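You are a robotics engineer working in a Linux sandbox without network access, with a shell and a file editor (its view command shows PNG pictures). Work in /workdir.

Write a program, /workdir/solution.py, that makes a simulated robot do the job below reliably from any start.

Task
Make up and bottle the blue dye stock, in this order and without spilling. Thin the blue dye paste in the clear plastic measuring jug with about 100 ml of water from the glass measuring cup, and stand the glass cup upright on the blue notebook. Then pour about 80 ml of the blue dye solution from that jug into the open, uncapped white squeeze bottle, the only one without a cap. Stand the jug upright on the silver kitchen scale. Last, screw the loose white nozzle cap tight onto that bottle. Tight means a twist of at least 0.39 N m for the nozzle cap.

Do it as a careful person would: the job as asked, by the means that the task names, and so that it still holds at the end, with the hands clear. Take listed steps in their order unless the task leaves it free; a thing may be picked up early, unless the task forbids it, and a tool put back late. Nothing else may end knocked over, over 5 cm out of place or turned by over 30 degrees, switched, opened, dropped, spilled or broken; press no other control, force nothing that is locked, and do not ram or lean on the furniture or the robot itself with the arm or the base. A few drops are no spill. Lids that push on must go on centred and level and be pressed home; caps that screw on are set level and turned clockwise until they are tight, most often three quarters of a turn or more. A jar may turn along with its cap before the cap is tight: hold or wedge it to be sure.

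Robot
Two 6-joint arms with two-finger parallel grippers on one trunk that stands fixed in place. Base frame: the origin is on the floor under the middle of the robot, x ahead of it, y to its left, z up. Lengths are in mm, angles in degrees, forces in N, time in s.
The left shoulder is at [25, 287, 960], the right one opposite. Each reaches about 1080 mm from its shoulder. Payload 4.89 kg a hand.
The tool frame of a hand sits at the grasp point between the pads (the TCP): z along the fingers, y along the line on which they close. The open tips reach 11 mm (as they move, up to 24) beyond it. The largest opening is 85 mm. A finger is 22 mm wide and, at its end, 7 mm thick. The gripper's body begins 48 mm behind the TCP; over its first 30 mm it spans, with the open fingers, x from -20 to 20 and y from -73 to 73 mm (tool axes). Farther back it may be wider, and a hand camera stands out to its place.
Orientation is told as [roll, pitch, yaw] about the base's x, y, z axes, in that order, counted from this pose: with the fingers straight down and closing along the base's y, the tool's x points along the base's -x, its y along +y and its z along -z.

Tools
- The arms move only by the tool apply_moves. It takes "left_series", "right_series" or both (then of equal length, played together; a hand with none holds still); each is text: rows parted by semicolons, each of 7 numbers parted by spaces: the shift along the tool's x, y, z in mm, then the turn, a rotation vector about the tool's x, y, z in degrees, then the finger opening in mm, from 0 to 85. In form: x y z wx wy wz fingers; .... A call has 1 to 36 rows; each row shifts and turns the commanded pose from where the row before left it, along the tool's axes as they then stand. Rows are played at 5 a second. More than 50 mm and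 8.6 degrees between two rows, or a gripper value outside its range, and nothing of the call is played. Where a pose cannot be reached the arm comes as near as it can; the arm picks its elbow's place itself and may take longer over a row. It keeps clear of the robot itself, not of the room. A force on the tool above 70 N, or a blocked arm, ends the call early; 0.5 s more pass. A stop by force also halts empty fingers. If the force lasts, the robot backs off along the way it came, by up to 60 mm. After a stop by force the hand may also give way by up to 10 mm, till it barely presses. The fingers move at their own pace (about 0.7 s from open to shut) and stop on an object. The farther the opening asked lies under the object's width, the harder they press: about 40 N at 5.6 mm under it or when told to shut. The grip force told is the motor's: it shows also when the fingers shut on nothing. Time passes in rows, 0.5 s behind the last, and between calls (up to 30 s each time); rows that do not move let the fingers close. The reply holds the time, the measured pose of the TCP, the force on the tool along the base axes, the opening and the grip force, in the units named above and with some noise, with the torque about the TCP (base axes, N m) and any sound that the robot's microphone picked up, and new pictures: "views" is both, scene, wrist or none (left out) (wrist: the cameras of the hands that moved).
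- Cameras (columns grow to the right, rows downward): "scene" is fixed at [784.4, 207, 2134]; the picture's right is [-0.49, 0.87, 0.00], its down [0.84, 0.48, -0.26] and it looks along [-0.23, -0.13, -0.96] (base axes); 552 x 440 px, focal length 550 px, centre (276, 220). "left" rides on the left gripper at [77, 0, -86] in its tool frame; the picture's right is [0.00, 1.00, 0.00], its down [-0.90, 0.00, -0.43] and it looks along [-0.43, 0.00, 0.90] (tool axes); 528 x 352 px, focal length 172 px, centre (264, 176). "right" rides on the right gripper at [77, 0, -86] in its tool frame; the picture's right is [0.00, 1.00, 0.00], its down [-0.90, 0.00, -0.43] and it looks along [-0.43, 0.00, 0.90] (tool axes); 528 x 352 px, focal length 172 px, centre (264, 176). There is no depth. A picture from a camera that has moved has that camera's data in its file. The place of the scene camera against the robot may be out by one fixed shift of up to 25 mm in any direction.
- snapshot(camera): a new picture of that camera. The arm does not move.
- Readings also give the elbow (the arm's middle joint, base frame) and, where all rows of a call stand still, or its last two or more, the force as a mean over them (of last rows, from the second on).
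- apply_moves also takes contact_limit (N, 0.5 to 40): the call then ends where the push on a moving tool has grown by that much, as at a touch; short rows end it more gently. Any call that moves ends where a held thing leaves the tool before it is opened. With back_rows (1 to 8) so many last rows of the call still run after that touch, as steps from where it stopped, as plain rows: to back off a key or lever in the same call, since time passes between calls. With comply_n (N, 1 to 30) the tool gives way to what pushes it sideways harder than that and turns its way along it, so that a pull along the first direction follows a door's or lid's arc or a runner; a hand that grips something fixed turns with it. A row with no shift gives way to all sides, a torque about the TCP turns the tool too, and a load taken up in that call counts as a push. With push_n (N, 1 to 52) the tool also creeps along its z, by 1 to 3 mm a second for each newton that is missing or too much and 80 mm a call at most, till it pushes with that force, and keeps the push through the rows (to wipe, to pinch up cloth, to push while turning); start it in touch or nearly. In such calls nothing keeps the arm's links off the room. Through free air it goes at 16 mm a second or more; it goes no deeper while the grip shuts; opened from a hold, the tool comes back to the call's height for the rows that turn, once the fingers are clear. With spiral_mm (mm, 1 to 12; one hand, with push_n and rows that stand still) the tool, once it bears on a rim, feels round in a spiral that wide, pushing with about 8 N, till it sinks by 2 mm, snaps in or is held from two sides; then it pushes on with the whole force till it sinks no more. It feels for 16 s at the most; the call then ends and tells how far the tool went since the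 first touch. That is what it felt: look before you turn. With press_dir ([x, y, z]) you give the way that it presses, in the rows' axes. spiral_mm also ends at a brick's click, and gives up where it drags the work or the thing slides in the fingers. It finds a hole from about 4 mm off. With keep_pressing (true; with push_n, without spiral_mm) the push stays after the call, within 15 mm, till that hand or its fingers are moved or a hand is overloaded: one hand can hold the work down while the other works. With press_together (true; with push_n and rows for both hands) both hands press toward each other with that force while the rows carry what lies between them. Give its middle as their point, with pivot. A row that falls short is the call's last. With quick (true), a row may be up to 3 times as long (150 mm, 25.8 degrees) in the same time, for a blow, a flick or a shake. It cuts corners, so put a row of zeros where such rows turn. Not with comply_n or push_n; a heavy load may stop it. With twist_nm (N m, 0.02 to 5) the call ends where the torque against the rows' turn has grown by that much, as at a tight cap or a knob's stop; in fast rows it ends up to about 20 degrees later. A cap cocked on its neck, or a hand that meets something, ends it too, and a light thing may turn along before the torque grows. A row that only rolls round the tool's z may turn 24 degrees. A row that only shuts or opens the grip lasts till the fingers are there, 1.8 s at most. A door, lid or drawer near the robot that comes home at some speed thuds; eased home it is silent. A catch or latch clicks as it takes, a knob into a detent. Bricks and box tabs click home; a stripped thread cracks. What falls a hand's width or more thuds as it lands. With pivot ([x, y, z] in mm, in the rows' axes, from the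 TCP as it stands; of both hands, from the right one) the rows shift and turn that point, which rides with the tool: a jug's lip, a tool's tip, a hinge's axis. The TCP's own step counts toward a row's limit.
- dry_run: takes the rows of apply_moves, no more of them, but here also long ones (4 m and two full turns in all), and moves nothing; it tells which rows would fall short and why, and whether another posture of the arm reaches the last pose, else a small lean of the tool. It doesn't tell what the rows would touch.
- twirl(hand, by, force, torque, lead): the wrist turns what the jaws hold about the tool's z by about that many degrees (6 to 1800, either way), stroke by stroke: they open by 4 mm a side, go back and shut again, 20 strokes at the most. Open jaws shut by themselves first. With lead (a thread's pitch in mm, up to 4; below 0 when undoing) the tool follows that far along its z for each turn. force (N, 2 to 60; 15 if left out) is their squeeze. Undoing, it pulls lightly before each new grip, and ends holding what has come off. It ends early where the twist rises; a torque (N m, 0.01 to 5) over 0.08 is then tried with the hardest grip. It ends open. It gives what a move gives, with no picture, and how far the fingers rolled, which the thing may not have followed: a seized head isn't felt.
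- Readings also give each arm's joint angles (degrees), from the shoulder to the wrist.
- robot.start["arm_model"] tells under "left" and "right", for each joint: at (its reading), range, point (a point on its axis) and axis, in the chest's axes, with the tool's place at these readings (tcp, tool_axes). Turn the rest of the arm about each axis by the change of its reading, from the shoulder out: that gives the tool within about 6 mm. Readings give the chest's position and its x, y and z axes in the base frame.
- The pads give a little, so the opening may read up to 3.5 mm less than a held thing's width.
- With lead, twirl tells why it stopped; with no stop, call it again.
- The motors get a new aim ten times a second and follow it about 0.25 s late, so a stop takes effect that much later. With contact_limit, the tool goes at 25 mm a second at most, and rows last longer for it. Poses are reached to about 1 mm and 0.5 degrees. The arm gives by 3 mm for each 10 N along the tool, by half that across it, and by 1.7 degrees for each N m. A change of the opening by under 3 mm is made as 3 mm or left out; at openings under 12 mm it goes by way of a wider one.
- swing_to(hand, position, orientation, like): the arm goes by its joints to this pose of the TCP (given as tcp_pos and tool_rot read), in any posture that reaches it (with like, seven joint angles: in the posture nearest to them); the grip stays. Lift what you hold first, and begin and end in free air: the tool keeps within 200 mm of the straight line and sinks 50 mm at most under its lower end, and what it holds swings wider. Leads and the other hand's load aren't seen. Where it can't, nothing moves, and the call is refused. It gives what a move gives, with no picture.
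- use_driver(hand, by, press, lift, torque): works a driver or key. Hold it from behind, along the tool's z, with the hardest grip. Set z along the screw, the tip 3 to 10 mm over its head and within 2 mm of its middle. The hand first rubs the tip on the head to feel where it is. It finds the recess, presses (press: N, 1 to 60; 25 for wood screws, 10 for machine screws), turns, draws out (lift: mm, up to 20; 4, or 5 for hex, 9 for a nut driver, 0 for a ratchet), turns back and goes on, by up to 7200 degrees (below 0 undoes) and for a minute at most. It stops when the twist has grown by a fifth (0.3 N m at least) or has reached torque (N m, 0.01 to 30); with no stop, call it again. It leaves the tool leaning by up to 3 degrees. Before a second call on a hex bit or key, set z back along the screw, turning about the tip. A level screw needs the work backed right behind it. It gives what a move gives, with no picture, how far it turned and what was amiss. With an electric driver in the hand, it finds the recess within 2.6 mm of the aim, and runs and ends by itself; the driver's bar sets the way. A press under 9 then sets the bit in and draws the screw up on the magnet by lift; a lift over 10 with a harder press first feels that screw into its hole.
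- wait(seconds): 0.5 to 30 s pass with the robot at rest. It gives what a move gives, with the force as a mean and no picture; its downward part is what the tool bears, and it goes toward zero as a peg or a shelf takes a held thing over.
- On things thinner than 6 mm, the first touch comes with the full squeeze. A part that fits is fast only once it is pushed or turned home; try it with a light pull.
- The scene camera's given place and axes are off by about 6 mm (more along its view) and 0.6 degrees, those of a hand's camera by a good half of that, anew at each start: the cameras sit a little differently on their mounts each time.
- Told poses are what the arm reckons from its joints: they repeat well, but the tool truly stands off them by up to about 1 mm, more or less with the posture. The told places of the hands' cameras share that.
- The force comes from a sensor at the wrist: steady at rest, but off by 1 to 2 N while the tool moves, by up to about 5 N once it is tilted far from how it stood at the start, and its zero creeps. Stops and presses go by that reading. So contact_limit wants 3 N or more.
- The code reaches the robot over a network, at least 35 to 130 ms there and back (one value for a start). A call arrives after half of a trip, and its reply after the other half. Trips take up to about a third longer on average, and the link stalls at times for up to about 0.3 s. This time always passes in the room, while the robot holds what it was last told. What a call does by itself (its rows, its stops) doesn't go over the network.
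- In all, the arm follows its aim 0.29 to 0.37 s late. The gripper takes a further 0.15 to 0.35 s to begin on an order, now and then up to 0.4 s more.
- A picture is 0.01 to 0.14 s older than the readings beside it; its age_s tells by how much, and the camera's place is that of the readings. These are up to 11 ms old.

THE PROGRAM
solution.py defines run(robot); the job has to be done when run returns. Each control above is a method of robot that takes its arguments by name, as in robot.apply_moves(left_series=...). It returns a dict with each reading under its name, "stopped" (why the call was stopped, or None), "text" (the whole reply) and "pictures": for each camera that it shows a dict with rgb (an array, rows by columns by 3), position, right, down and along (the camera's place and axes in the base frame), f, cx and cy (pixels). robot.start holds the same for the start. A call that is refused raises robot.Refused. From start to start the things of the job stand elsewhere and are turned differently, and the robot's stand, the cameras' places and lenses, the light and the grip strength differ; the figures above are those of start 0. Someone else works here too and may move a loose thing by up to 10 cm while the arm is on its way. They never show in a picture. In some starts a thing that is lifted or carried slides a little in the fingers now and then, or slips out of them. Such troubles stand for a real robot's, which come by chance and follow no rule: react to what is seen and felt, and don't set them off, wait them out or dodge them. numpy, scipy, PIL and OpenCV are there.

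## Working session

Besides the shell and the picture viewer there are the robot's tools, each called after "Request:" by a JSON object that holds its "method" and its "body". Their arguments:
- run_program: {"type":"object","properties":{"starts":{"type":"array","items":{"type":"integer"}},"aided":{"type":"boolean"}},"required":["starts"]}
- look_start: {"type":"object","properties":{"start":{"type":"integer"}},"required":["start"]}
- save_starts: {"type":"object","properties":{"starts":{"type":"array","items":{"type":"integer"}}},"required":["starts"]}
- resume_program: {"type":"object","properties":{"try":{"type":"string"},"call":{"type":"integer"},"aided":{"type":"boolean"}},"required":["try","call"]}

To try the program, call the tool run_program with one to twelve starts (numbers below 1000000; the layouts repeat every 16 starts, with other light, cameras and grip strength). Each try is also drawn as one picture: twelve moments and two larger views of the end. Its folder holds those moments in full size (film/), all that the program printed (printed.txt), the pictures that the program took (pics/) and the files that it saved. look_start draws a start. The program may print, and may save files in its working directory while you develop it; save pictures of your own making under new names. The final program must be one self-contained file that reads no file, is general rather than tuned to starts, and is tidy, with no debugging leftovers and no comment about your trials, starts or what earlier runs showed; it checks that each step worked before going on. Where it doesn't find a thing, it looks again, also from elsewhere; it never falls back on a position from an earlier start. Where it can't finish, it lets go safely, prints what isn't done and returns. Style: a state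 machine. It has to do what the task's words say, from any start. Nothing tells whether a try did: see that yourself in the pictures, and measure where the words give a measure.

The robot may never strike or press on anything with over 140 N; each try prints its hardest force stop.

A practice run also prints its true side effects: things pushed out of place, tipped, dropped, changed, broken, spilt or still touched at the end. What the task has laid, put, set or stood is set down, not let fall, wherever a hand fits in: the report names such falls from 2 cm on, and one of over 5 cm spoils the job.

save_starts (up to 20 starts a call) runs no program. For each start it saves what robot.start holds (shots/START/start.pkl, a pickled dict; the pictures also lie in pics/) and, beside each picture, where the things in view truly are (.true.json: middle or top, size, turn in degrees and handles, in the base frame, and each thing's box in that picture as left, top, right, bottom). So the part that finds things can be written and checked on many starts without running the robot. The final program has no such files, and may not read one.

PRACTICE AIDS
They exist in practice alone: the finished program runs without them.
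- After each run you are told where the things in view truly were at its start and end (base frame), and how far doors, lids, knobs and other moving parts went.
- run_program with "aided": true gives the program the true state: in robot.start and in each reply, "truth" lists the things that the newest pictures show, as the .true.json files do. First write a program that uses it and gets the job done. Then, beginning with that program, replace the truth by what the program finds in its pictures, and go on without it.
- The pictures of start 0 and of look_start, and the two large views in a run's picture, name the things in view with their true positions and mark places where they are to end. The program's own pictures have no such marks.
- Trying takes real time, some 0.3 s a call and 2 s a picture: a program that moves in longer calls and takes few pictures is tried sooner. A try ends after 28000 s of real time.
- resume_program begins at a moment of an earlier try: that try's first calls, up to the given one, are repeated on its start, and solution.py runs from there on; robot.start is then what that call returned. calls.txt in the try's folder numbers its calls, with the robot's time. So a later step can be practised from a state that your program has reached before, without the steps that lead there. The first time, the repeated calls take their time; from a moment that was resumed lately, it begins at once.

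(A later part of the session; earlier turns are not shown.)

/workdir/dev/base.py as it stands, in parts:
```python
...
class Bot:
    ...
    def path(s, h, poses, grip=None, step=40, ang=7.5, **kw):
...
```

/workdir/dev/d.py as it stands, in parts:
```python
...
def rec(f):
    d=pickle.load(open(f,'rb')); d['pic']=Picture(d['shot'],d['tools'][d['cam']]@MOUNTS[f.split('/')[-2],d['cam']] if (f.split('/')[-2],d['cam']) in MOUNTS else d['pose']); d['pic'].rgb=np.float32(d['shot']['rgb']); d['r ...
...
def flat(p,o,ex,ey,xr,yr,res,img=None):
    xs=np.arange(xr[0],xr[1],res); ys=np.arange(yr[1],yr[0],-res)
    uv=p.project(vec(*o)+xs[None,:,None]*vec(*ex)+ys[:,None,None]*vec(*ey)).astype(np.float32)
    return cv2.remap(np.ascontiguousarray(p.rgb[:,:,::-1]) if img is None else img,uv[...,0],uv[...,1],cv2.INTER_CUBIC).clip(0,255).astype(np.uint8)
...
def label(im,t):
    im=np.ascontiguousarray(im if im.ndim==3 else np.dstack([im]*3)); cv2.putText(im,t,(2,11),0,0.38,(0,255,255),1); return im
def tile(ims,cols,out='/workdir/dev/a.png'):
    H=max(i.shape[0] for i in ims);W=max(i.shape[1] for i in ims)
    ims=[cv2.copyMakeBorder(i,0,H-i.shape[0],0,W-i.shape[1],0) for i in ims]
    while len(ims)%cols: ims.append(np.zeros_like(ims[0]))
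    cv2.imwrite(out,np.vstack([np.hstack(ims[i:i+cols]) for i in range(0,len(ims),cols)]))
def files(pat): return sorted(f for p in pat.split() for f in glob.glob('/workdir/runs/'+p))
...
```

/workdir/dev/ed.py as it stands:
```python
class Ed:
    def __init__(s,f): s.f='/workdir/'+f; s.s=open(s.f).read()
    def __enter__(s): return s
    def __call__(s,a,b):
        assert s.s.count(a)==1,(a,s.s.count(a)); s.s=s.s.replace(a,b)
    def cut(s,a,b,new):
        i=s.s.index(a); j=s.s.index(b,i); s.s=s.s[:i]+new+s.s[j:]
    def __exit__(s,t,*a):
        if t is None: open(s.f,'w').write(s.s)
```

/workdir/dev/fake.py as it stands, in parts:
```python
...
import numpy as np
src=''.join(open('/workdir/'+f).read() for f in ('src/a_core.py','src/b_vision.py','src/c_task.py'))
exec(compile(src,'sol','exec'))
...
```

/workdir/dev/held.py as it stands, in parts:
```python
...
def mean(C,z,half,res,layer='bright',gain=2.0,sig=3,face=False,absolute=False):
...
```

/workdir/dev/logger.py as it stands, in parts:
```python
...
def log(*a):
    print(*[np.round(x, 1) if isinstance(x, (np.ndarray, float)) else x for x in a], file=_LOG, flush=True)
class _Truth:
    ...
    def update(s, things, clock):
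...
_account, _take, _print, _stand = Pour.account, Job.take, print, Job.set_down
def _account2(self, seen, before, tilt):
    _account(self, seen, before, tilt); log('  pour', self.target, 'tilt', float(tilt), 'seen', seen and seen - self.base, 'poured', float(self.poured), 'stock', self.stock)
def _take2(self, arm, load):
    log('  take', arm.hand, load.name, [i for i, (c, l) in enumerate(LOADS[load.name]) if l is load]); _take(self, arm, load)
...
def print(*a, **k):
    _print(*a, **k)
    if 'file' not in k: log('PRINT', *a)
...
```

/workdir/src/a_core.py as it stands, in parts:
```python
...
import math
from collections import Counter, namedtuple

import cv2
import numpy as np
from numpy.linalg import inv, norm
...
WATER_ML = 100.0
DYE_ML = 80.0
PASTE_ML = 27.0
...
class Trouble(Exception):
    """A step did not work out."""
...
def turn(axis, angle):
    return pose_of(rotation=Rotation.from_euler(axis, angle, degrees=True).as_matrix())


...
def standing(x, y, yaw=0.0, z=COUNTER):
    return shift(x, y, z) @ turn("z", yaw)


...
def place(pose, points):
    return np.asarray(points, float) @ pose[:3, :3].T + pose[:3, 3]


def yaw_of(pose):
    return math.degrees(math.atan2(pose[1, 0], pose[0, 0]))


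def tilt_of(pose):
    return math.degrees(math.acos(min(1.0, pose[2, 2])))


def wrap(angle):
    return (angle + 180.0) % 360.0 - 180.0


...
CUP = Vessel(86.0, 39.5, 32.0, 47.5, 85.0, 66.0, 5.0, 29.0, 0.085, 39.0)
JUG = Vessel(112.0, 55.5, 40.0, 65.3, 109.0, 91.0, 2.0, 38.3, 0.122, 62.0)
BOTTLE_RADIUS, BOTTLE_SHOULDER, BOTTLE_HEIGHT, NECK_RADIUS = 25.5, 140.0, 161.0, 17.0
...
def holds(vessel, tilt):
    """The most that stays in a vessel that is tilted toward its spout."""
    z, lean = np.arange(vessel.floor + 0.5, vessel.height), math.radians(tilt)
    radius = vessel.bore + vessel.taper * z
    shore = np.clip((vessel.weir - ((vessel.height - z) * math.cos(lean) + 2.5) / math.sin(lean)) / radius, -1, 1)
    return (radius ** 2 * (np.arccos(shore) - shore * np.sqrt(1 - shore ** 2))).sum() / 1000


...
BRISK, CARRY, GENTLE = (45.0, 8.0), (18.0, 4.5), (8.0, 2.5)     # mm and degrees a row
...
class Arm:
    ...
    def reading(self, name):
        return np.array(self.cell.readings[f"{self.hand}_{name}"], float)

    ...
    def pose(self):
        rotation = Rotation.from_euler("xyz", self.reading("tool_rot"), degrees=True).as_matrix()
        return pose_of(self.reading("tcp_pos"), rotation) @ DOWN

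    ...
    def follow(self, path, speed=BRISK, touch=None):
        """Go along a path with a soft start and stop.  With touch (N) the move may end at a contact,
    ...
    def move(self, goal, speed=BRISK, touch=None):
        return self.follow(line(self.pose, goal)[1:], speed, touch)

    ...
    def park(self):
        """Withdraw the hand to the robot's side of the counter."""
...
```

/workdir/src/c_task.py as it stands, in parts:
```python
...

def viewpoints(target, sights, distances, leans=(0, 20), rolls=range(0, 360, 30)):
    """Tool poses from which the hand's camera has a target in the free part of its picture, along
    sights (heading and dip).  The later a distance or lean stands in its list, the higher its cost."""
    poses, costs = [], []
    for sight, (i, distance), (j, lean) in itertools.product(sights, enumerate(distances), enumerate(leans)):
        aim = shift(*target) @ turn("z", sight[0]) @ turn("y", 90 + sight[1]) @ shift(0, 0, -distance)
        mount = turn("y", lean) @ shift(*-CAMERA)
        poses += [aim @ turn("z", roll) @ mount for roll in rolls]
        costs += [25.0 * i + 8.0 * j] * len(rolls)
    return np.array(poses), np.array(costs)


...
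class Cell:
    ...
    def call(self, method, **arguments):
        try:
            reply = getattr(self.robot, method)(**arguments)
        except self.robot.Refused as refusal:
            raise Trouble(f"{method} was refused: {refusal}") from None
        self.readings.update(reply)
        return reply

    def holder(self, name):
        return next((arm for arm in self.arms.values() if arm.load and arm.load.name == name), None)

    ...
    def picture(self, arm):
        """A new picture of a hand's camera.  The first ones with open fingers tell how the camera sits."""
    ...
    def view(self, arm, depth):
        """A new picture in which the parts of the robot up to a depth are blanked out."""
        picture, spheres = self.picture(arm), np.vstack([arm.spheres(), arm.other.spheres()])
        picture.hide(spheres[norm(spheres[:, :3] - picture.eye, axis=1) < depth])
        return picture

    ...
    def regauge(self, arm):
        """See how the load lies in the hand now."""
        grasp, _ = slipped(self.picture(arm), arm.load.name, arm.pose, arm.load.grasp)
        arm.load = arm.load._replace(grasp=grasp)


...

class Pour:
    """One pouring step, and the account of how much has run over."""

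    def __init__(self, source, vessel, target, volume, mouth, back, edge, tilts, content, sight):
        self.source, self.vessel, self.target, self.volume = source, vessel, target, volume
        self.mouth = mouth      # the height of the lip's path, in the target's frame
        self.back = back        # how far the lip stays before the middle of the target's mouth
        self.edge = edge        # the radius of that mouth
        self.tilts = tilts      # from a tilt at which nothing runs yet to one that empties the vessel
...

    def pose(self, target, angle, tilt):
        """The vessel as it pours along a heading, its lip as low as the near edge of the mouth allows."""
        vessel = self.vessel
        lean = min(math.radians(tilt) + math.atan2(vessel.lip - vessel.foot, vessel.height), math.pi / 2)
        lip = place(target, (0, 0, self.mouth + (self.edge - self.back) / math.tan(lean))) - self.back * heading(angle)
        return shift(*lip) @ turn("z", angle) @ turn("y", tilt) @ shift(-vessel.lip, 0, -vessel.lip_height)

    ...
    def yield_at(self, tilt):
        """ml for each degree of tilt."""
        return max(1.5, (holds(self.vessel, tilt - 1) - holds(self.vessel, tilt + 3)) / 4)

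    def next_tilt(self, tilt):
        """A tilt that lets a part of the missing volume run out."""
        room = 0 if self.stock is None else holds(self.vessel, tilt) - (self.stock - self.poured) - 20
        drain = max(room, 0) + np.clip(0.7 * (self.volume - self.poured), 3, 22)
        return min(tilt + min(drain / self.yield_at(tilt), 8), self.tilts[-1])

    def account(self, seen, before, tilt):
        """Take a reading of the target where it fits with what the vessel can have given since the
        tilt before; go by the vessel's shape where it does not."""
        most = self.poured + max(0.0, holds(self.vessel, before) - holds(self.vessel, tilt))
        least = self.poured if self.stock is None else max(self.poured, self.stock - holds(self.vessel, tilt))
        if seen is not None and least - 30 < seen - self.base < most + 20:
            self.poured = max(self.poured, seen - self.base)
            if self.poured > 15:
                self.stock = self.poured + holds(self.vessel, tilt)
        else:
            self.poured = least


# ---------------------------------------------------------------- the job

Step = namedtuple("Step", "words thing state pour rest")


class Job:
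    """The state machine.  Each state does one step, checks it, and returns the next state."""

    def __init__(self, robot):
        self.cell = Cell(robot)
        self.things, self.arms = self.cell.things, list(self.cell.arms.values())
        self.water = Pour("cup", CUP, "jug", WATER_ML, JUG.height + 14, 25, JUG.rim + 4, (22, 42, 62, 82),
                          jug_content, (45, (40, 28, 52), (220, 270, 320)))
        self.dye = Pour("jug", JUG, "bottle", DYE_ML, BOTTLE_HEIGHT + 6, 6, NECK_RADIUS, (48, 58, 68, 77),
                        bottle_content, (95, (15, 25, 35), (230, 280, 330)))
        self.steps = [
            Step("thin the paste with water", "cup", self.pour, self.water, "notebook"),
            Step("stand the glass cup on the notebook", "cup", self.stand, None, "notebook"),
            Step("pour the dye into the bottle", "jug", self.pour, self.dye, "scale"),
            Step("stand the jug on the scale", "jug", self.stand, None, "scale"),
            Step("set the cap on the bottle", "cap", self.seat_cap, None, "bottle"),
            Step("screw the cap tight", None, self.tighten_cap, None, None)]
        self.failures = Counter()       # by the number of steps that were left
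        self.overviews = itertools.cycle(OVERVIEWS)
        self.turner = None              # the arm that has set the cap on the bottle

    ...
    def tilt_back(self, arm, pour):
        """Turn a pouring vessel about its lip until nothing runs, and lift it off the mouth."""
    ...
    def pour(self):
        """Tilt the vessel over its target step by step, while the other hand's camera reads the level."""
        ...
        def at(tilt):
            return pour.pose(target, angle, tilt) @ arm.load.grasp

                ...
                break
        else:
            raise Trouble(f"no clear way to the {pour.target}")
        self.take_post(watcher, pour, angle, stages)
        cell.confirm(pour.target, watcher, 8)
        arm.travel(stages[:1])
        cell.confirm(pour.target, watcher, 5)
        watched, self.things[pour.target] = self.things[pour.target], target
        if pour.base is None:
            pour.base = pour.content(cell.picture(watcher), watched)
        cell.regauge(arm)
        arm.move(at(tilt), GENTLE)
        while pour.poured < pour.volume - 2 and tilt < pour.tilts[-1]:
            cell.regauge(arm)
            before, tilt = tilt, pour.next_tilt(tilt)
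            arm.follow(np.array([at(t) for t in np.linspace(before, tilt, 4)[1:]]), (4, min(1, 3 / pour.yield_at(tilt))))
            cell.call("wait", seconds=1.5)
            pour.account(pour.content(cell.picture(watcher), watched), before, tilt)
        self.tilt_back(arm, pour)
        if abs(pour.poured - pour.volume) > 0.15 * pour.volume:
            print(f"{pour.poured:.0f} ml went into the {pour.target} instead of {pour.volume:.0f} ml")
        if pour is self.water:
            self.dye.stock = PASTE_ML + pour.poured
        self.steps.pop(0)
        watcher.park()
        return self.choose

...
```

```bash
cd /workdir && export OMP_NUM_THREADS=1 OPENBLAS_NUM_THREADS=1 && cat > /tmp/e.py <<'E'
import sys; sys.path.insert(0,'/workdir/dev')
from ed import Ed
with Ed('src/b_vision.py') as e:
    e('edge.max() > 0.05','edge.max() > 0.045')
E
python3 /tmp/e.py; python3 dev/lg.py '017*' | grep -vE '^     [0-9]'; cat dev/rg.py dev/capm.py /tmp/c1.py /tmp/c2.py dev/data.py
```

```text
##### 017_start0
 see 11 pour/confirm jug 0.59 0.21 err [ 0.6 -2.2 -6.8]
 gauge 15 cup 0.57 [ 1.6 0. -1.2 0.4 1.8 -1. ]
 HELD call 38 cup err [-1.9 -0.6 1.6 1.5] tilt 29.5 z 1017.2 w 78.5
 gauge 17 cup 0.55 [ 0.6 0.4 -1.4 0.1 1.9 2.1]
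 HELD call 42 cup err [-3.6 -0.4 3.4 3.6] tilt 36.4 z 1018.3 w 78.5
 gauge 23 cup 0.51 [-2.2 -0.3 2.8 -1. -3.2 0.2]
 HELD call 54 cup err [-0. 0.5 -0.5 0.5] tilt 52.5 z 1030.4 w 78.5
 gauge 29 cup 0.37 [ 0. 0. 0. 0. -0. 0.]
 gauge 37 cup 0.52 [ 2.2 0.1 -2.5 0.6 1.7 0.5]
 HELD call 83 cup err [-2.8 0.1 2.3 1.8] tilt 21.2 z 1007.3 w 78.5
 gauge 40 cup 0.48 [-1.1 -0.1 1.6 0.6 -0.4 -1. ]
 see 42 stand/inspect cup 0.53 0.29 err [-1.6 8.4 25.4]
 gauge 73 cap 0.57 [-0. 0. 0. 0. 0. -0.]
 gauge 77 cap 0.59 [-0. 0. 0. 0. 0. -0.]
 gauge 78 cap 0.58 [-0. 0. 0. 0. 0. -0.]
 gauge 79 cap 0.58 [-0. 0. 0. 0. 0. -0.]
 call 203 seat_cap (left hand):  [] [] [ 718.1 92.7 1079.5] [717.2 94. 970.5]
 gauge 80 cap 0.54 [-0. 0. 0. 0. 0. -0.]
  twirl 140.0 2  twirl 140.0 2  twirl 140.0 2 call 222 tighten_cap the twist at the wrist rose to the torque asked for [] [] [ 716.7 93. 1075.9] [717.2 94. 970.4]
  twirl 17.0 2PRINT done
end cpu 60.5 calls 230 pics 80
##### 017_start13
 gauge 9 cup 0.54 [-1.6 -0.7 1.3 1. 1.2 -0.9]
 HELD call 26 cup err [ 0.1 -2.7 -2.5 -1.7] tilt 1.7 z 966.9 w 78.7
 see 11 pour/confirm jug 0.61 0.17 err [ 2. -1.1 -42.5]
PRINT pour: the jug is not where it was seen
 HELD call 37 cup err [-1. -1.6 -2.8 1. ] tilt 19.0 z 1042.7 w 78.7
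 gauge 16 cup 0.57 [ 1.8 0.2 -3.9 -0.7 -0.5 -0.5]
 HELD call 41 cup err [-3.4 -0.8 0.2 0.3] tilt 21.7 z 1019.1 w 78.7
 gauge 21 cup 0.61 [ 0.6 0.1 0. 0.8 1.9 -0.3]
 gauge 23 cup 0.58 [-1.2 0.9 0.6 0.2 -1.7 0.1]
 HELD call 68 cup err [-1.1 0.2 -0.4 -0.2] tilt 59.2 z 1036.8 w 78.7
 gauge 40 cup 0.57 [ 1.1 -0.9 -0.6 -1. 2.2 -0.4]
 HELD call 94 cup err [-3.3 -1.2 0.9 0.8] tilt 0.2 z 925.1 w 78.7
 see 42 stand/inspect cup 0.62 0.61 err [ 0.1 2.9 -4.4]
 gauge 55 jug 0.66 [ 0.3 -0.5 -2.2 0.2 -0.6 0.1]
 HELD call 154 jug err [ 1. 0.2 2.8 -0.1] tilt 48.1 z 1081.4 w 22.7
 see 67 stand/scout/confirm scale NONE 0.34 0.19 err
PRINT stand: the scale is not where it was seen
 see 70 stand/scout/confirm scale NONE 0.32 0.20 err
 see 74 fetch/inspect cap 0.57 0.15 err [0.9 2.8 0. ]
 gauge 76 cap 0.58 [ 0. 0. 0. -0. 0. -0.]
 HELD call 202 cap err [-2.5 -1. -0.1 0.5] tilt 0.5 z 1081.1 w 38.1
 gauge 80 cap 0.63 [ 0. 0. 0. -0. 0. -0.]
 gauge 81 cap 0.65 [ 0. 0. 0. -0. 0. -0.]
 gauge 82 cap 0.64 [ 0. 0. 0. -0. 0. -0.]
 call 211 seat_cap (left hand):  [] [] [ 768.2 97.4 1084.6] [769.4 95.7 970. ]
 gauge 83 cap 0.52 [-1.6 -1.6 -3.6 -0.1 4.1 -0.1]
  twirl 140.0 2  twirl 140.0 2  twirl 140.0 2  twirl 140.0 2  twirl 140.0 2 call 239 tighten_cap the twist at the wrist rose to the torque asked for [] [] [ 768.3 97.6 1076. ] [769.5 95.6 970.1]
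  twirl 17.0 2PRINT done
end cpu 69.8 calls 247 pics 83
##### 017_start3
 see 6 survey cup 0.42 0.30 0.29 0.29 err [-0. -0.3 -2.9]
 see 6 survey cap 0.36 0.29 0.27 0.25 err [ 2.9 -0.6 0. ] stale
 gauge 9 cup 0.53 [-1. 0.2 -1.7 -0.6 -0.1 -0.1]
 HELD call 34 cup err [-0.4 3.7 -1.7 0. ] tilt 19.0 z 1042.9 w 78.4
 gauge 27 cup 0.55 [ 0.7 -0.4 -1.7 0.5 0.9 -0.1]
 HELD call 90 cup err [-0.6 4. 0. 4.6] tilt 0.4 z 1056.9 w 78.4
 gauge 40 cup 0.51 [ 1. -0.3 -1.6 0. 2.2 -0.2]
 HELD call 95 cup err [-2.4 3. 1.2 3.6] tilt 0.4 z 925.7 w 78.4
 see 46 pour/inspect bottle 0.52 0.16 err [ 0.1 -2.4 0. ]
 HELD call 120 jug err [ 1.7 -2.4 -0.2 -0.1] tilt 45.1 z 1063.5 w 22.8
 see 67 stand/scout/confirm scale 0.41 0.21 err [ 1.6 -7.8 -1.9]
 HELD call 163 jug err [-0.4 0.6 -4.7 3.8] tilt 0.2 z 947.7 w 22.8
 gauge 68 jug 0.63 [-0.8 0.2 -3. 0.1 2.9 -0.2]
 HELD call 165 jug err [1. 0.5 1. 1.8] tilt 0.2 z 930.0 w 22.8
 gauge 73 cap 0.64 [ 0. 0. 0. -0. 0. -0.]
 gauge 77 cap 0.61 [ 0. 0. 0. -0. 0. -0.]
 gauge 78 cap 0.59 [ 0. 0. 0. -0. 0. -0.]
 gauge 79 cap 0.61 [ 0. 0. 0. -0. 0. -0.]
 call 209 seat_cap (left hand):  [] [] [ 674.6 204.8 1087. ] [669.8 203.5 970.2]
 gauge 80 cap 0.57 [-0.1 0. -3. -0.8 0.4 -0.3]
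  twirl 140.0 2  twirl 140.0 2  twirl 140.0 2 call 228 tighten_cap the twist at the wrist rose to the torque asked for [] [] [ 668.8 204.2 1075.5] [669.9 203.5 970.2]
  twirl 19.0 2PRINT done
end cpu 68.8 calls 236 pics 80
##### 017_start6
 see 6 survey cup 0.41 0.30 0.29 0.24 err [ 0.4 -1.8 -2.1]
 gauge 9 cup 0.48 [-1.7 -0.4 -0.7 -0.3 -0.4 0.3]
 see 11 pour/confirm jug 0.43 0.36 err [-1.1 -1.3 1.4]
 gauge 29 cup 0.53 [ 0.2 0.6 0.4 0.4 1.1 -1.2]
 gauge 34 cup 0.44 [ 1.3 -0.7 -0.8 0.3 1.1 -0.7]
 HELD call 108 jug err [-2. -0.7 -4.3 3.1] tilt 44.9 z 1063.6 w 22.8
 gauge 44 jug 0.65 [ 0.5 0.2 -3.5 -0.1 2. 0.2]
 HELD call 112 jug err [ 1.3 -1.1 1.5 0.7] tilt 48.3 z 1049.6 w 22.8
 HELD call 115 jug err [ 1.9 -0.9 -1.9 3.1] tilt 55.9 z 1064.7 w 22.8
 gauge 47 jug 0.66 [-2.4 0.1 -1.2 -0.1 1.7 -0.4]
 HELD call 119 jug err [ 1.3 -0.8 1.6 1. ] tilt 59.0 z 1070.5 w 22.8
 see 63 stand/scout/confirm scale NONE 0.40 0.23 err
PRINT stand: the scale is not where it was seen
 see 66 stand/scout/confirm scale 0.47 0.23 err [-1.4 -4.3 -0.1]
 gauge 72 cap 0.68 [ 0. -0. 0. -0. -0. -0.]
 gauge 76 cap 0.66 [ 0. -0. 0. -0. -0. -0.]
 gauge 77 cap 0.68 [ 0. -0. 0. -0. -0. -0.]
 gauge 78 cap 0.69 [ 0. -0. 0. -0. -0. -0.]
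 call 205 seat_cap (left hand):  [] [] [ 790. 144.2 1080.4] [789.5 140.6 969.4]
 gauge 79 cap 0.67 [ 0. -0. 0. -0. -0. -0.]
  twirl 140.0 2  twirl 140.0 2  twirl 140.0 2 call 224 tighten_cap the twist at the wrist rose to the torque asked for [] [] [ 790. 141.2 1076. ] [789.5 140.6 969.4]
  twirl 18.0 2PRINT done
end cpu 70.5 calls 232 pics 79
import sys,time; sys.path.insert(0,'/workdir/dev')
from data import *
CEN={'cup':(-12.2,0,43),'jug':(-17.5,0,56),'cap':(0,0,17)}
def fit(p,name,tool,grasp):
    def score(poses): return likeness([p],HELD[name],poses@inv(grasp))
    return climb(score,tool,SPREAD,STIFF)
HELD=IN_HAND; GAIN=float(os.environ.get('G',0.1)); LEAST=0.3
name=sys.argv[2]; ims=[]; R=[]
for r in files(sys.argv[1]):
    g=None; rows=[]
    for f in sorted(glob.glob(r+'/*regauge.pkl')):
        d=rec(f); L=d['loads'][d['cam']]
        if not L or L[0]!=name: continue
        if 'take' in f or g is None: g=L[1]
        os.environ.get("NM") or hand_mask(d); p=d['pic']; tool=d['tools'][d['cam']]
        s0=likeness([p],HELD[name],(tool@inv(g))[None])[0]
        g2,s=slipped(p,name,tool,g); H=tool@inv(g2)
        if s>s0+GAIN and s>LEAST: g=inv(H)@tool
        H=tool@inv(g); t=d['truth'][name]; H0=tool@inv(L[1])
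        e=np.r_[(t['centre']-place(H,CEN[name]))@H[:3,:3],t['tilt']-tilt_of(H)]; e0=np.r_[(t['centre']-place(H0,CEN[name]))@H0[:3,:3],t['tilt']-tilt_of(H0)]
        if name in d['fresh']: R.append((*e,*e0,s)); 
        rows.append((d['tag'],tilt_of(H),s0,s,e,e0,name in d['fresh']))
        im=cv2.resize(d['shot']['rgb'][:,:,::-1],None,fx=1.5,fy=1.5,interpolation=cv2.INTER_CUBIC)
        for cu in HELD[name]:
            for u in p.project(place(H@turn('z',facing(p,H)*cu.faces),cu.points)): cv2.circle(im,(int(1.5*u[0]+.75),int(1.5*u[1]+.75)),1,(0,255,0),-1)
        u=(1.5*p.project(place(H,(0,0,CEN[name][2]*1.6)))).astype(int); x=np.clip(u[0]-150,0,792-300); y=np.clip(u[1]-150,0,528-300); ims.append(label(im[y:y+300,x:x+300].copy(),d['tag']+' %.2f'%s))
    for row in rows:
        if len(sys.argv)>3 or (row[6] and (norm(row[4][:3])>3.5 or abs(row[4][3])>3)): print('%s tilt %.0f s0 %.2f s %.2f'%row[:4],*row[4:])
R=np.array(R); print(len(R),'rms after',np.sqrt((R[:,:4]**2).mean(0)),'mean',R[:,:4].mean(0),'before',np.sqrt((R[:,4:8]**2).mean(0)),'score',np.percentile(R[:,8],[0,10,50]).round(2).tolist())
tile([ims[i] for i in np.unique(np.linspace(0,len(ims)-1,15).astype(int))],5,os.environ.get('O','/workdir/dev/a.png'))
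import sys,time; sys.path.insert(0,'/workdir/dev')
from data import *
C=[]
for f in files('009_*/*regauge.pkl 01*/*regauge.pkl'):
    d=rec(f); L=d['loads'][d['cam']]
    if not L or L[0]!='cap' or 'cap' not in d['fresh']: continue
    t=d['truth']['cap']; tool=d['tools'][d['cam']]; H=tool@inv(L[1])
    if t['tilt']>2: continue
    T=H.copy(); T[:3,3]+=t['centre']-place(H,(0,0,17))
    C.append((d,T,tool,L[1]))
if __name__=='__main__':
    ims=[]
    for d,T,tool,g in C:
        p=d['pic']; F=T@turn('z',facing(p,T)); v=F[:3,0]
        o=place(F,(0,0,12)); a=o-p.eye; a/=norm(a); ex=F[:3,1]; ey=np.cross(ex,a); ey*=np.sign(ey[2])
        ims.append(label(flat(p,o,ex,ey,(-28,28),(-28,28),0.25),d['tag']))
    tile(ims,7)
import sys; sys.path.insert(0,'/workdir/dev')
from capm import *
def scan(name,mk,rs):
    S=np.array([[np.mean([match(d['pic'],[c],T[None])[0][0] for c in mk(r)]) for r in rs] for d,T,_,_ in C])
    i=S.mean(0).argmax(); print(name,'best %.2f mean %.2f p10 %.2f'%(rs[i],S[:,i].mean(),np.percentile(S[:,i],10)),'argmax sd %.2f'%np.std(rs[S.argmax(1)]),'med %.2f'%np.median(rs[S.argmax(1)]))
rs=np.arange(15,22,0.1)
for w in (0.8,1.2,2):
  print('w',w)
  scan('top near',lambda r:[Curve(ring(r,12,NEAR_SIDE),MORE,'bright',w,faces=True)],rs)
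  scan('top side',lambda r:[Curve(ring(r,12,np.arange(78,124,5)+a),MORE,'bright',w,faces=True) for a in (0,157)],rs)
  scan('top far',lambda r:[Curve(ring(r,12,FAR_SIDE),MORE,'bright',w,faces=True)],rs)
  scan('top far white',lambda r:[Curve(ring(r,12,FAR_SIDE),MORE,'white',w,faces=True)],rs)
  scan('bottom edge',lambda r:[Curve(ring(r,0,NEAR_SIDE),EDGE,'bright',w,faces=True)],rs)
  scan('bottom white',lambda r:[Curve(ring(r,0,NEAR_SIDE),MORE,'white',w,faces=True)],rs)
  scan('skirt side',lambda r:[Curve(s,LESS,'bright',w,faces=True) for s in flanks(r,1,11)],rs)
  scan('skirt side M',lambda r:[Curve(s,MORE,'bright',w,faces=True) for s in flanks(r,1,11)],rs)
  scan('tip near z',lambda z:[Curve(ring(2.6,z,range(-60,61,20)),MORE,'bright',w,faces=True)],np.arange(28,38,0.1))
  scan('foot near z',lambda z:[Curve(ring(4.8,z,range(-60,61,20)),LESS,'bright',w,faces=True)],np.arange(10,20,0.1))
  scan('nozzle',lambda r:[Curve(s,LESS,'bright',w,faces=True) for s in flanks(r,16,30,r-1.6)],np.arange(3,7,0.1))
import sys; sys.path.insert(0,'/workdir/dev')
from capm import *
import capm
M={}
M['old']=IN_HAND['cap']
M['a']=[Curve(ring(18.1,12,range(-125,126,10)),MORE,'bright',0.8,(3,3),True),
  Curve(ring(18.2,12,FAR_SIDE),MORE,'bright',0.8,(0.7,0.7),True),
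  Curve(ring(19.1,0,NEAR_SIDE),EDGE,'bright',0.8,(1,1),True),
  Curve(ring(2.6,33.6,range(-60,61,20)),MORE,'bright',0.8,(0.7,0.7),True),
  Curve(ring(4.8,15.6,range(-60,61,20)),LESS,'bright',0.8,(0.5,0.5),True),
  *(Curve(s,LESS,'bright',0.8,(0.4,0.4),True) for s in flanks(4.3,16,30,2.7))]
M['b']=M['a']+[Curve(circle(17.1,12),MORE,'bright',2,(2,2))]
rng=np.random.default_rng(1)
for k,m in M.items():
    IN_HAND['cap']=m; R=[]
    for d,T,tool,g in C:
        gt=inv(T)@tool
        for j in range(3):
            st=vec(rng.uniform(-5,5),0,rng.uniform(-8,8),0,rng.uniform(-8,8),0)*(j>0)
            g0=gt@nudge(st)
            g2,s=slipped(d['pic'],'cap',tool,g0); e=step_between(gt,g2); H=tool@inv(g2)
            eb=(H[:3,3]-T[:3,3])@tool[:3,:3]
            R.append((*eb,e[4],s,j))
    R=np.array(R)
    for j in (R[:,5]==0,R[:,5]>0): print(k,'mean',R[j,:4].mean(0),'sd',R[j,:4].std(0),'max',abs(R[j,:4]).max(0),'score',np.percentile(R[j,4],[0,10,50]).round(2).tolist())
import sys; sys.path.insert(0,'/workdir/dev')
from d import *
def hand_mask(d,own=True):
    p=d['pic']
    for h in ([d['cam']] if own else HANDS):
        T=d['tools'][h]; S=hand_spheres(d['openings'][h]); C=place(T,S[:,:3]); R=S[:,3]
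        if d['loads'][h]:
            n,g=d['loads'][h]; L={'cup':vessel_spheres(CUP),'jug':vessel_spheres(JUG),'cap':CAP_SPHERES}[n]
        if h!=d['cam']:
            C=np.vstack([C,posture(h,T[None])[1][0]]); R=np.r_[R,ARM_RADII]
        p.hide(np.c_[C,R])
def cases(name,pat='00[7-9]*/[0-9]*.pkl 01*/[0-9]*.pkl',kinds=None):
    for f in files(pat):
        k=f.split('_')[-1][:-4] if False else f.split('/')[-1].split('_',2)[2][:-4]
        if kinds and not any(x in k for x in kinds): continue
        d=pickle.load(open(f,'rb'))
        if any(l and l[0]==name for l in d['loads'].values()): continue
        if 'overview' not in k and name not in d['fresh']: continue
        if 'overview' not in k and 'regauge' in k: continue
        yield f,k

def relevant(c):
    k,n=c['kind'],c['name']
    if 'overview' in k: return True
    if 'inspect' in k or k=='stand_jug': return c['dip']>(82 if n not in('notebook','scale') else 60) and c['dist']<420
    if n=='cup': return k in('take_cup-take','fetch-take-confirm') and c['dist']<200
    if n=='cap': return k in('take_cap-take','fetch-take-confirm') and c['dist']<200
    if n=='jug': return k in('take_jug-take','fetch-take-confirm','pour-confirm') and c['dist']<290
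    if n=='bottle': return k in('pour-confirm','seat_cap-hold_bottle-confirm') and c['dist']<290 and abs(c['uv'][0]-264)<50
    return k=='stand-confirm'
```

```bash
cd /workdir && export OMP_NUM_THREADS=1 OPENBLAS_NUM_THREADS=1 && cat > /tmp/e.py <<'E'
import sys; sys.path.insert(0,'/workdir/dev')
from ed import Ed
with Ed('src/c_task.py') as e:
    e.cut('class Pour:','    def pose(self, target, angle, tilt):','''@dataclass
class Pour:
    """One pouring step, and the account of how much has run over."""
    source: str
    vessel: Vessel
    target: str
    volume: float
    mouth: float        # the height of the lip's path, in the target's frame
    back: float         # how far the lip stays before the middle of the target's mouth
    edge: float         # the radius of that mouth
    tilts: tuple        # from a tilt at which nothing runs yet to one that empties the vessel
    content: Callable   # reads the volume in the target from a picture
    sight: tuple        # from where to watch: the height looked at, dips and distances
    base: float         # what the target holds at first
    stock: float        # about what the source holds at first,
    doubt: float        # and by how much that may be off
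    poured: float = 0.0
    readings: list = field(default_factory=list)    # pairs of the volume seen to have run, and the tilt

''')
    e.cut('    def next_tilt(self, tilt):','# ---------------------------------------------------------------- the job','''    def next_tilt(self, tilt):
        """A tilt that lets a part of the missing volume run out."""
        room = 0 if self.poured > 5 and tilt >= self.readings[-1][1] - 3 else holds(self.vessel, tilt) - self.stock + self.poured - 20
        drain = max(room, 0) + np.clip(0.7 * (self.volume - self.poured), 3, 22)
        return min(tilt + min(drain / self.yield_at(tilt), 8), self.tilts[-1])

    def rebase(self, seen):
        """Take the error out of readings from a new point of view, with one from before the pouring."""
        if abs(seen - self.base - self.poured) < 15:
            self.base = seen - self.poured

    def account(self, seen, tilt):
        """Enter a reading of the target, and tell whether it agrees with the others.  The vessel's shape
        gives what it keeps at each tilt; what it held is fitted to the readings, of which the later
        ones count more and an odd one does not count."""
        if seen > 0 or self.poured < 10:
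            self.readings.append((seen - self.base, tilt))
        odds = np.linspace(-1, 1, 141)
        stocks, cost = self.stock + self.doubt * odds, 1.5 * odds ** 2
        for age, (gain, then) in enumerate(reversed(self.readings)):
            miss = (np.maximum(0, stocks - holds(self.vessel, then)) - gain) ** 2
            cost += 0.65 ** age * miss / (miss + 100)
        self.poured = max(0.0, stocks[cost.argmin()] - holds(self.vessel, tilt))
        return abs(seen - self.base - self.poured) < 7


''')
    e.cut('        self.water = Pour(','        self.steps = [','''        self.water = Pour("cup", CUP, "jug", WATER_ML, mouth=JUG.height + 14, back=25, edge=JUG.rim + 4,
                          tilts=(22, 42, 62, 82), content=jug_content, sight=(45, (40, 33, 57), (220, 270, 320)),
                          base=PASTE_ML, stock=160, doubt=70)
        self.dye = Pour("jug", JUG, "bottle", DYE_ML, mouth=BOTTLE_HEIGHT + 6, back=6, edge=NECK_RADIUS,
                        tilts=(48, 58, 68, 77), content=bottle_content, sight=(95, (15, 25, 35), (230, 280, 330)),
                        base=0, stock=PASTE_ML + WATER_ML, doubt=50)
''')
    e('''distances,
                                  rolls=range(0, 360, 45))''','''distances,
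                                  leans=(10, 20), rolls=range(0, 360, 45))''')
    e.cut('        if pour.base is None:','        self.steps.pop(0)\n        watcher.park()','''        pour.rebase(pour.content(cell.picture(watcher), watched))
        cell.regauge(arm)
        arm.move(at(tilt), GENTLE)
        for _ in range(30):
            cell.regauge(arm)
            before = min(tilt, tilt_of(arm.held_pose) + 0.5)
            tilt = pour.next_tilt(before)
            arm.follow(np.array([at(t) for t in np.linspace(before, tilt, 4)[1:]]), (4, min(1, 3 / pour.yield_at(tilt))))
            for _ in range(3):
                cell.call("wait", seconds=1.5)
                if pour.account(pour.content(cell.picture(watcher), watched), tilt):
                    break
            if pour.poured > pour.volume - 2.5 or tilt == pour.tilts[-1]:
                break
        else:
            raise Trouble(f"the {pour.source} does not tilt far enough")
        self.tilt_back(arm, pour)
        if abs(pour.poured - pour.volume) > 0.15 * pour.volume:
            print(f"{pour.poured:.0f} ml went into the {pour.target} instead of {pour.volume:.0f} ml")
        self.dye.stock = PASTE_ML + self.water.poured
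''')
with Ed('src/a_core.py') as e:
    e('from collections import Counter, namedtuple\n','from collections import Counter, namedtuple\nfrom dataclasses import dataclass, field\nfrom typing import Callable\n')
E
python3 /tmp/e.py; cat dev/fake.py dev/fk.sh
```

```text
"""kinematic stand-in for the robot: tests planning only. usage: fake.py starts [seed for moved things]"""
import sys, os, pickle, json, copy, io, contextlib, time
import numpy as np
src=''.join(open('/workdir/'+f).read() for f in ('src/a_core.py','src/b_vision.py','src/c_task.py'))
exec(compile(src,'sol','exec'))
open('/tmp/sol_fake.py','w').write(src)
NAMES={'glass measuring cup':'cup','plastic measuring jug':'jug','notebook':'notebook','kitchen scale pan':'scale','squeeze bottle':'bottle'}
def layout(s):
    T={}
    for t in json.load(open(f'/workdir/shots/{s}/pics/000_scene.true.json'))['things']:
        n=NAMES.get(t['name'])
        if not n: continue
        if n=='scale': T[n]=standing(*t['top'][:2],0)
        else: T[n]=standing(*(np.array(t['centre'][:2])+{'cup':12.2,'jug':17.5}.get(n,0)*heading(t['yaw'])[:2]),t['yaw'])
        if n=='jug': off=np.array(t['centre'][:2])-(565,-61)
    T['cap']=standing(*(off+(790,130))); O=[]
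    for p in ((902,-31),(917,86),(907,269),(964,171),(978,62)): O+=bottle_posts(standing(*(off+p)),CAPPED_HEIGHT)
    for p in ((802,300),(826,377),(851,479),(829,525)): O.append(post(off+p,21,COUNTER+58))
    return T,O,off
def disturb(T,O,off,rng):
    R={'cup':50,'jug':58,'bottle':28,'cap':21,'notebook':105,'scale':110}
    n=rng.choice(['cup','jug','bottle','cap'])
    for _ in range(500):
        p=shift(*(rng.uniform(40,100)*heading(rng.uniform(0,360))))@T[n]@turn('z',rng.uniform(-30,30))
        if p[0,3]<off[0]+505+40: continue
        if all(apart(p,T[k])>R[n]+R[k] for k in T if k!=n) and all(norm(p[:2,3]-o[:2])>R[n]+o[2]+3 for o in O):
            T[n]=p; return n
class Fake:
    class Refused(Exception): pass
    def __init__(s,start):
        s.start=pickle.load(open(f'/workdir/shots/{start}/start.pkl','rb')); s.r={k:v for k,v in s.start.items() if k!='pictures'}; s.rows=0; s.calls=0; s.mingap=(99,None)
    def put(s,h,T):
        s.r[h+'_tcp_pos']=T[:3,3]; s.r[h+'_tool_rot']=Rotation.from_matrix((T@inv(DOWN))[:3,:3]).as_euler('xyz',degrees=True)
        s.r[h+'_joint angles']=np.insert(posture(h,T[None])[0][0],2,0)
    def apply_moves(s,contact_limit=None,**kw):
        h='left' if 'left_series' in kw else 'right'; a=s.cell.arms[h]; T=a.pose; stopped=None
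        rows=np.array([r.split() for r in kw[h+'_series'].split(';')],float); assert len(rows)<=36
        for r in rows:
            T=T@nudge(r); s.rows+=1
            if slack(posture(h,T[None])[0])[0]<-3: print('   UNREACHABLE',h,T[:3,3].round(),posture(h,T[None])[0].round())
            if contact_limit and a.load:
                z=(T@inv(a.load.grasp))[2,3]
                if z<(900 if apart(T@inv(a.load.grasp),s.job.cell.origins[a.load.name])<3 else {'cup':913,'jug':918,'cap':1057}[a.load.name]): stopped='touch'; break
        s.calls+=1; s.put(h,T); o=rows[-1,6]
        s.r[h+'_grip_width']=49.7 if o==42 else o if o else a.load.width if a.load else {85:78.5,50:22.8,22:6,58:37.7}[a.spread]
        return dict(s.r,stopped=stopped)
    def snapshot(s,camera): return dict(pictures=s.start['pictures'],stopped=None)
    def wait(s,seconds): return dict(s.r,stopped=None)
    def twirl(s,**kw):
        s.tw=getattr(s,'tw',0)+1; return dict(s.r,**{'fingers rolled':10 if s.tw>3 else 140},stopped='the twist at the wrist rose to the torque asked for' if s.tw>3 else None)
def attempt(start,seed=None,verbose=False):
    T,O,off=layout(start); moved=disturb(T,O,off,np.random.default_rng(seed*16+start)) if seed is not None else None
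    def survey(self,views):
        for a in self.arms.values(): self.overview(a,OVERVIEWS[0]+(OVERVIEWS[1] if start==0 else []))
        self.things.update(T); self.capped=[standing(*(off+p)) for p in ((902,-31),(917,86),(907,269),(964,171))]
    Cell.survey=survey; Cell.spot=lambda self,name,arm,reach=0: self.things[name]; Cell.regauge=lambda self,arm: 0
    G=globals(); G['true_mount']=lambda v: NOMINAL_MOUNT; G['slipped']=lambda p,n,t,g: (g,1)
    r=Fake(start); job=Job(r); r.cell=job.cell; r.job=job; job.water.stock=165; job.water.content=job.dye.content=lambda p,t: None; job.water.base=job.dye.base=0; t=time.process_time()
    if os.path.exists('/workdir/dev/fake_hooks.py'): exec(open('/workdir/dev/fake_hooks.py').read(),globals(),dict(job=job,r=r))
    take=job.take
    def take2(arm,load): print('[',arm.hand[0],load.name,[i for i,(c,l) in enumerate(LOADS[load.name]) if l is load][0],end=']'); take(arm,load)
    job.take=take2
    out=io.StringIO()
    with contextlib.redirect_stdout(out): job.run()
    print(start,seed,moved,moved and T[moved][:2,3].round(),'rows',r.rows,'calls',r.calls,'cpu',round(time.process_time()-t,1),out.getvalue().strip().replace('\n',' | ')[:400],flush=True)
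if __name__=='__main__':
    for seed in (eval(sys.argv[2]) if len(sys.argv)>2 else [None]):
        for s in eval(sys.argv[1]): attempt(s,seed)
#!/bin/sh
cd /workdir; export OMP_NUM_THREADS=1 OPENBLAS_NUM_THREADS=1
timeout 560 python3 dev/fake.py 'range(0,8)' $1 > /tmp/f1.txt 2>&1 &
timeout 560 python3 dev/fake.py 'range(8,16)' $1 > /tmp/f2.txt 2>&1; wait; cat /tmp/f1.txt /tmp/f2.txt | cut -c1-${2:-230}
```

```bash
cd /workdir && export OMP_NUM_THREADS=1 OPENBLAS_NUM_THREADS=1 && cat > /tmp/e.py <<'E'
import sys; sys.path.insert(0,'/workdir/dev')
from ed import Ed
with Ed('src/c_task.py') as e:
    e.cut('    base: float         # what','    def pose(self, target, angle, tilt):','''    base: float         # what the target holds at first
    stock: float        # about what the source still holds,
    doubt: float        # and by how much that may be off
    poured: float = 0.0
    outset: tuple = ()  # as the vessel begins to tilt: the target's reading, the volume poured and the stock
    readings: tuple = ()    # since then: pairs of the volume seen to have run, and the tilt

''')
    e.cut('    def next_tilt(self, tilt):','# ---------------------------------------------------------------- the job','''    def next_tilt(self, tilt):
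        """A tilt that lets a part of the missing volume run out."""
        drain = max(holds(self.vessel, tilt) - self.stock - 20, 0) + np.clip(0.7 * (self.volume - self.poured), 3, 22)
        return min(tilt + min(drain / self.yield_at(tilt), 8), self.tilts[-1])

    def begin(self, seen):
        """Open the account with a reading of the target from the present point of view."""
        expected = self.base + self.poured
        self.outset, self.readings = (seen if abs(seen - expected) < 15 else expected, self.poured, self.stock), ()

    def account(self, seen, tilt):
        """Enter a reading of the target, and tell whether it agrees with the others.  The vessel's shape
        gives what it keeps at each tilt; what it held is fitted to the readings, of which the later
        ones count more and an odd one does not count."""
        zero, poured, stock = self.outset
        if seen > 0 or self.poured < 10:
            self.readings += ((seen - zero, tilt),)
        odds = np.linspace(-1, 1, 141)
        stocks, cost = stock + self.doubt * odds, 1.5 * odds ** 2
        for age, (gain, then) in enumerate(reversed(self.readings)):
            miss = (np.maximum(0, stocks - holds(self.vessel, then)) - gain) ** 2
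            cost += 0.65 ** age * miss / (miss + 100)
        gain = max(0.0, stocks[cost.argmin()] - holds(self.vessel, tilt))
        self.poured, self.stock = poured + gain, stocks[cost.argmin()] - gain
        return abs(seen - zero - gain) < 7


''')
    e('pour.rebase(','pour.begin(')
with Ed('src/a_core.py') as e:
    e('import dataclass, field','import dataclass')
with Ed('dev/fake.py') as e:
    e("job.water.stock=165; job.water.content=job.dye.content=lambda p,t: None; job.water.base=job.dye.base=0;","job.water.content=lambda p,t: 27+max(0,165-holds(CUP,max(1,tilt_of(job.cell.holder('cup').held_pose)))); job.dye.content=lambda p,t: max(0,127-holds(JUG,max(1,tilt_of(job.cell.holder('jug').held_pose))));")
with Ed('dev/logger.py') as e:
    e.cut('def _account2(','def _take2(','''def _account2(self, seen, tilt):
    r = _account(self, seen, tilt); log('  pour', self.target, 'tilt', float(tilt), 'seen', float(seen - self.outset[0] + self.outset[1]), 'poured', float(self.poured), 'stock', float(self.stock)); return r
_begin, _tilt_back, _W = Pour.begin, Job.tilt_back, {}
def _weigh(arm):
    arm.cell.call('wait', seconds=1); arm.cell.call('wait', seconds=3); return np.r_[arm.reading('wrist_force'), arm.reading('wrist_torque')]
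def _begin2(self, seen):
    _begin(self, seen); arm = sys._getframe(1).f_locals['arm']; _W.update(pose=arm.pose, F=_weigh(arm), t=arm.cell.readings['clock']); log('  base', float(seen))
def _tilt_back2(self, arm, pour):
    _tilt_back(self, arm, pour)
    if _W and sys._getframe(1).f_code.co_name == 'pour':
        arm.move(_W['pose'], GENTLE); F = _weigh(arm); w = arm.other
        log('  WEIGH', pour.target, 'ml %.0f' % ((F[2] - _W['F'][2]) / 0.00981), 'account %.0f' % pour.poured, 'calm %.0f' % (pour.content(self.cell.picture(w), sys._getframe(1).f_locals['watched']) - pour.outset[0]), list((F - _W['F']).round(3)), 'dt', self.cell.readings['clock'] - _W['t'])
Pour.begin, Job.tilt_back = _begin2, _tilt_back2
''')
E
python3 /tmp/e.py; cat > /tmp/t.py <<'E'
import numpy as np
exec(compile(''.join(open('/workdir/src/'+f).read() for f in ('a_core.py','b_vision.py','c_task.py')),'sol','exec'))
rng=np.random.default_rng(0)
def sim(kind,mode):
    if kind=='w': p=Pour("cup",CUP,"jug",100,0,0,0,(22,42,62,82),None,None,27,160,70); S=rng.uniform(125,215); b=27+rng.normal(0,4)
    else: p=Pour("jug",JUG,"bottle",80,0,0,0,(48,58,68,77),None,None,0,127,50); S=rng.uniform(115,140); b=0
    off=rng.normal(0,1.5); tilt=p.tilts[0]; left=S; n=0; slide=rng.integers(1,12) if mode=='slide' else -1
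    def read(flow):
        if rng.random()<0.1 or mode=='blind': return 0.
        if rng.random()<0.04: return rng.uniform(0,200)
        v=b+S-left; return v+rng.normal(0,1.5+0.2*flow) if v>6 else 0.
    p.begin(read(0))
    for k in range(30):
        if k==slide: off+=rng.choice([-3,3])
        tilt=p.next_tilt(tilt); new=min(left,holds(p.vessel,tilt+off)); flow=left-new; left=new
        for j in range(3):
            n+=1
            if p.account(read(flow/(1+j)),tilt): break
        if p.poured>p.volume-2.5 or tilt==p.tilts[-1]: break
    return S-left,n
for kind in 'wd':
    for mode in ('','slide','blind'):
        R=np.array([sim(kind,mode) for _ in range(300)]); print(kind,mode,np.percentile(R[:,0],[0,1,10,50,90,99,100]).round(),R[:,1].mean())
E
python3 /tmp/t.py
```

```text
w  [ 83.  93.  96.  99. 104. 109. 118.] 9.37
w slide [ 86.  90.  96. 100. 108. 115. 118.] 9.78
w blind [ 64.  71.  82. 118. 157. 171. 172.] 27.0
d  [70. 72. 76. 80. 83. 86. 89.] 7.6033333333333335
d slide [ 66.  73.  76.  80.  90. 101. 107.] 7.953333333333333
d blind [ 64.  70.  85. 100. 115. 127. 133.] 18.0
```

```bash
cd /workdir && export OMP_NUM_THREADS=1 OPENBLAS_NUM_THREADS=1 && cat > dev/hm.py <<'E'
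import sys,time; sys.path.insert(0,'/workdir/dev')
from data import *
CEN={'cup':(-12.2,0,43),'jug':(-17.5,0,56),'cap':(0,0,17)}
def held(name,pat='009_*/*regauge.pkl 01*/*regauge.pkl'):
    C=[]
    for f in files(pat):
        d=rec(f); L=d['loads'][d['cam']]
        if not L or L[0]!=name or name not in d['fresh']: continue
        t=d['truth'][name]; tool=d['tools'][d['cam']]; H=tool@inv(L[1])
        if tilt_of(H)>10:
            T=H@turn('y',t['tilt']-tilt_of(H))
        elif t['tilt']<1.2: T=standing(0,0,t['yaw'] if name!='cap' else yaw_of(H))
        else: continue
        T[:3,3]+=t['centre']-place(T,CEN[name])
        d['dyaw']=wrap(t['yaw']-yaw_of(H))
        C.append((d,T,tool,L[1]))
    return C
if __name__=='__main__':
    C=held(sys.argv[1],sys.argv[2]); ims=[]; print(len(C),np.round([d['dyaw'] for d,*_ in C]).astype(int).tolist())
    for i in np.unique(np.linspace(0,len(C)-1,12).astype(int)):
        d,T,tool,g=C[i]; p=d['pic']; R=62 if sys.argv[1]=='cup' else 85
        ims.append(label(flat(p,place(T,(-8,0,84 if sys.argv[1]=='cup' else 112)),T[:3,0],T[:3,1],(-R,R),(-R*0.85,R*0.85),R/180),d['tag']+' %.0f'%tilt_of(T)))
    tile(ims,4)
E
python3 dev/hm.py cup '010*/*regauge.pkl 017*/*regauge.pkl'
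```

```text
162 [-1, -1, -1, 0, 0, -1, -1, -1, -1, -1, -1, -1, 0, 0, 0, 0, 0, 0, 0, 0, 0, 0, 0, 0, 0, 0, 0, 0, 0, 0, 0, 1, 1, 1, 1, 0, 0, 0, 0, 0, -1, -1, -1, -1, -1, -2, -2, 0, 0, 0, 0, -1, -1, -1, -1, 0, 0, 0, 0, 0, 0, 0, 0, 0, 0, 0, 0, 0, 0, 0, 0, 0, 0, 0, 0, 0, 0, 0, 0, 0, 0, 0, 0, 0, 0, 0, 0, 0, 0, 0, 0, 0, -1, 0, 0, 0, 0, 0, 0, 0, 0, 0, 0, 0, 0, 0, 0, -2, -1, -1, -1, -3, -4, -4, -4, -5, -5, -5, -6, -6, -3, -3, -2, -1, -1, -1, -1, -1, -1, -1, -1, -1, 0, 0, 0, 0, -1, -1, -1, -1, -2, -2, -2, -2, -2, -2, -3, -3, -1, -3, -3, -3, -3, -4, -4, -4, -4, -5, -5, -2, -5, -5]
```

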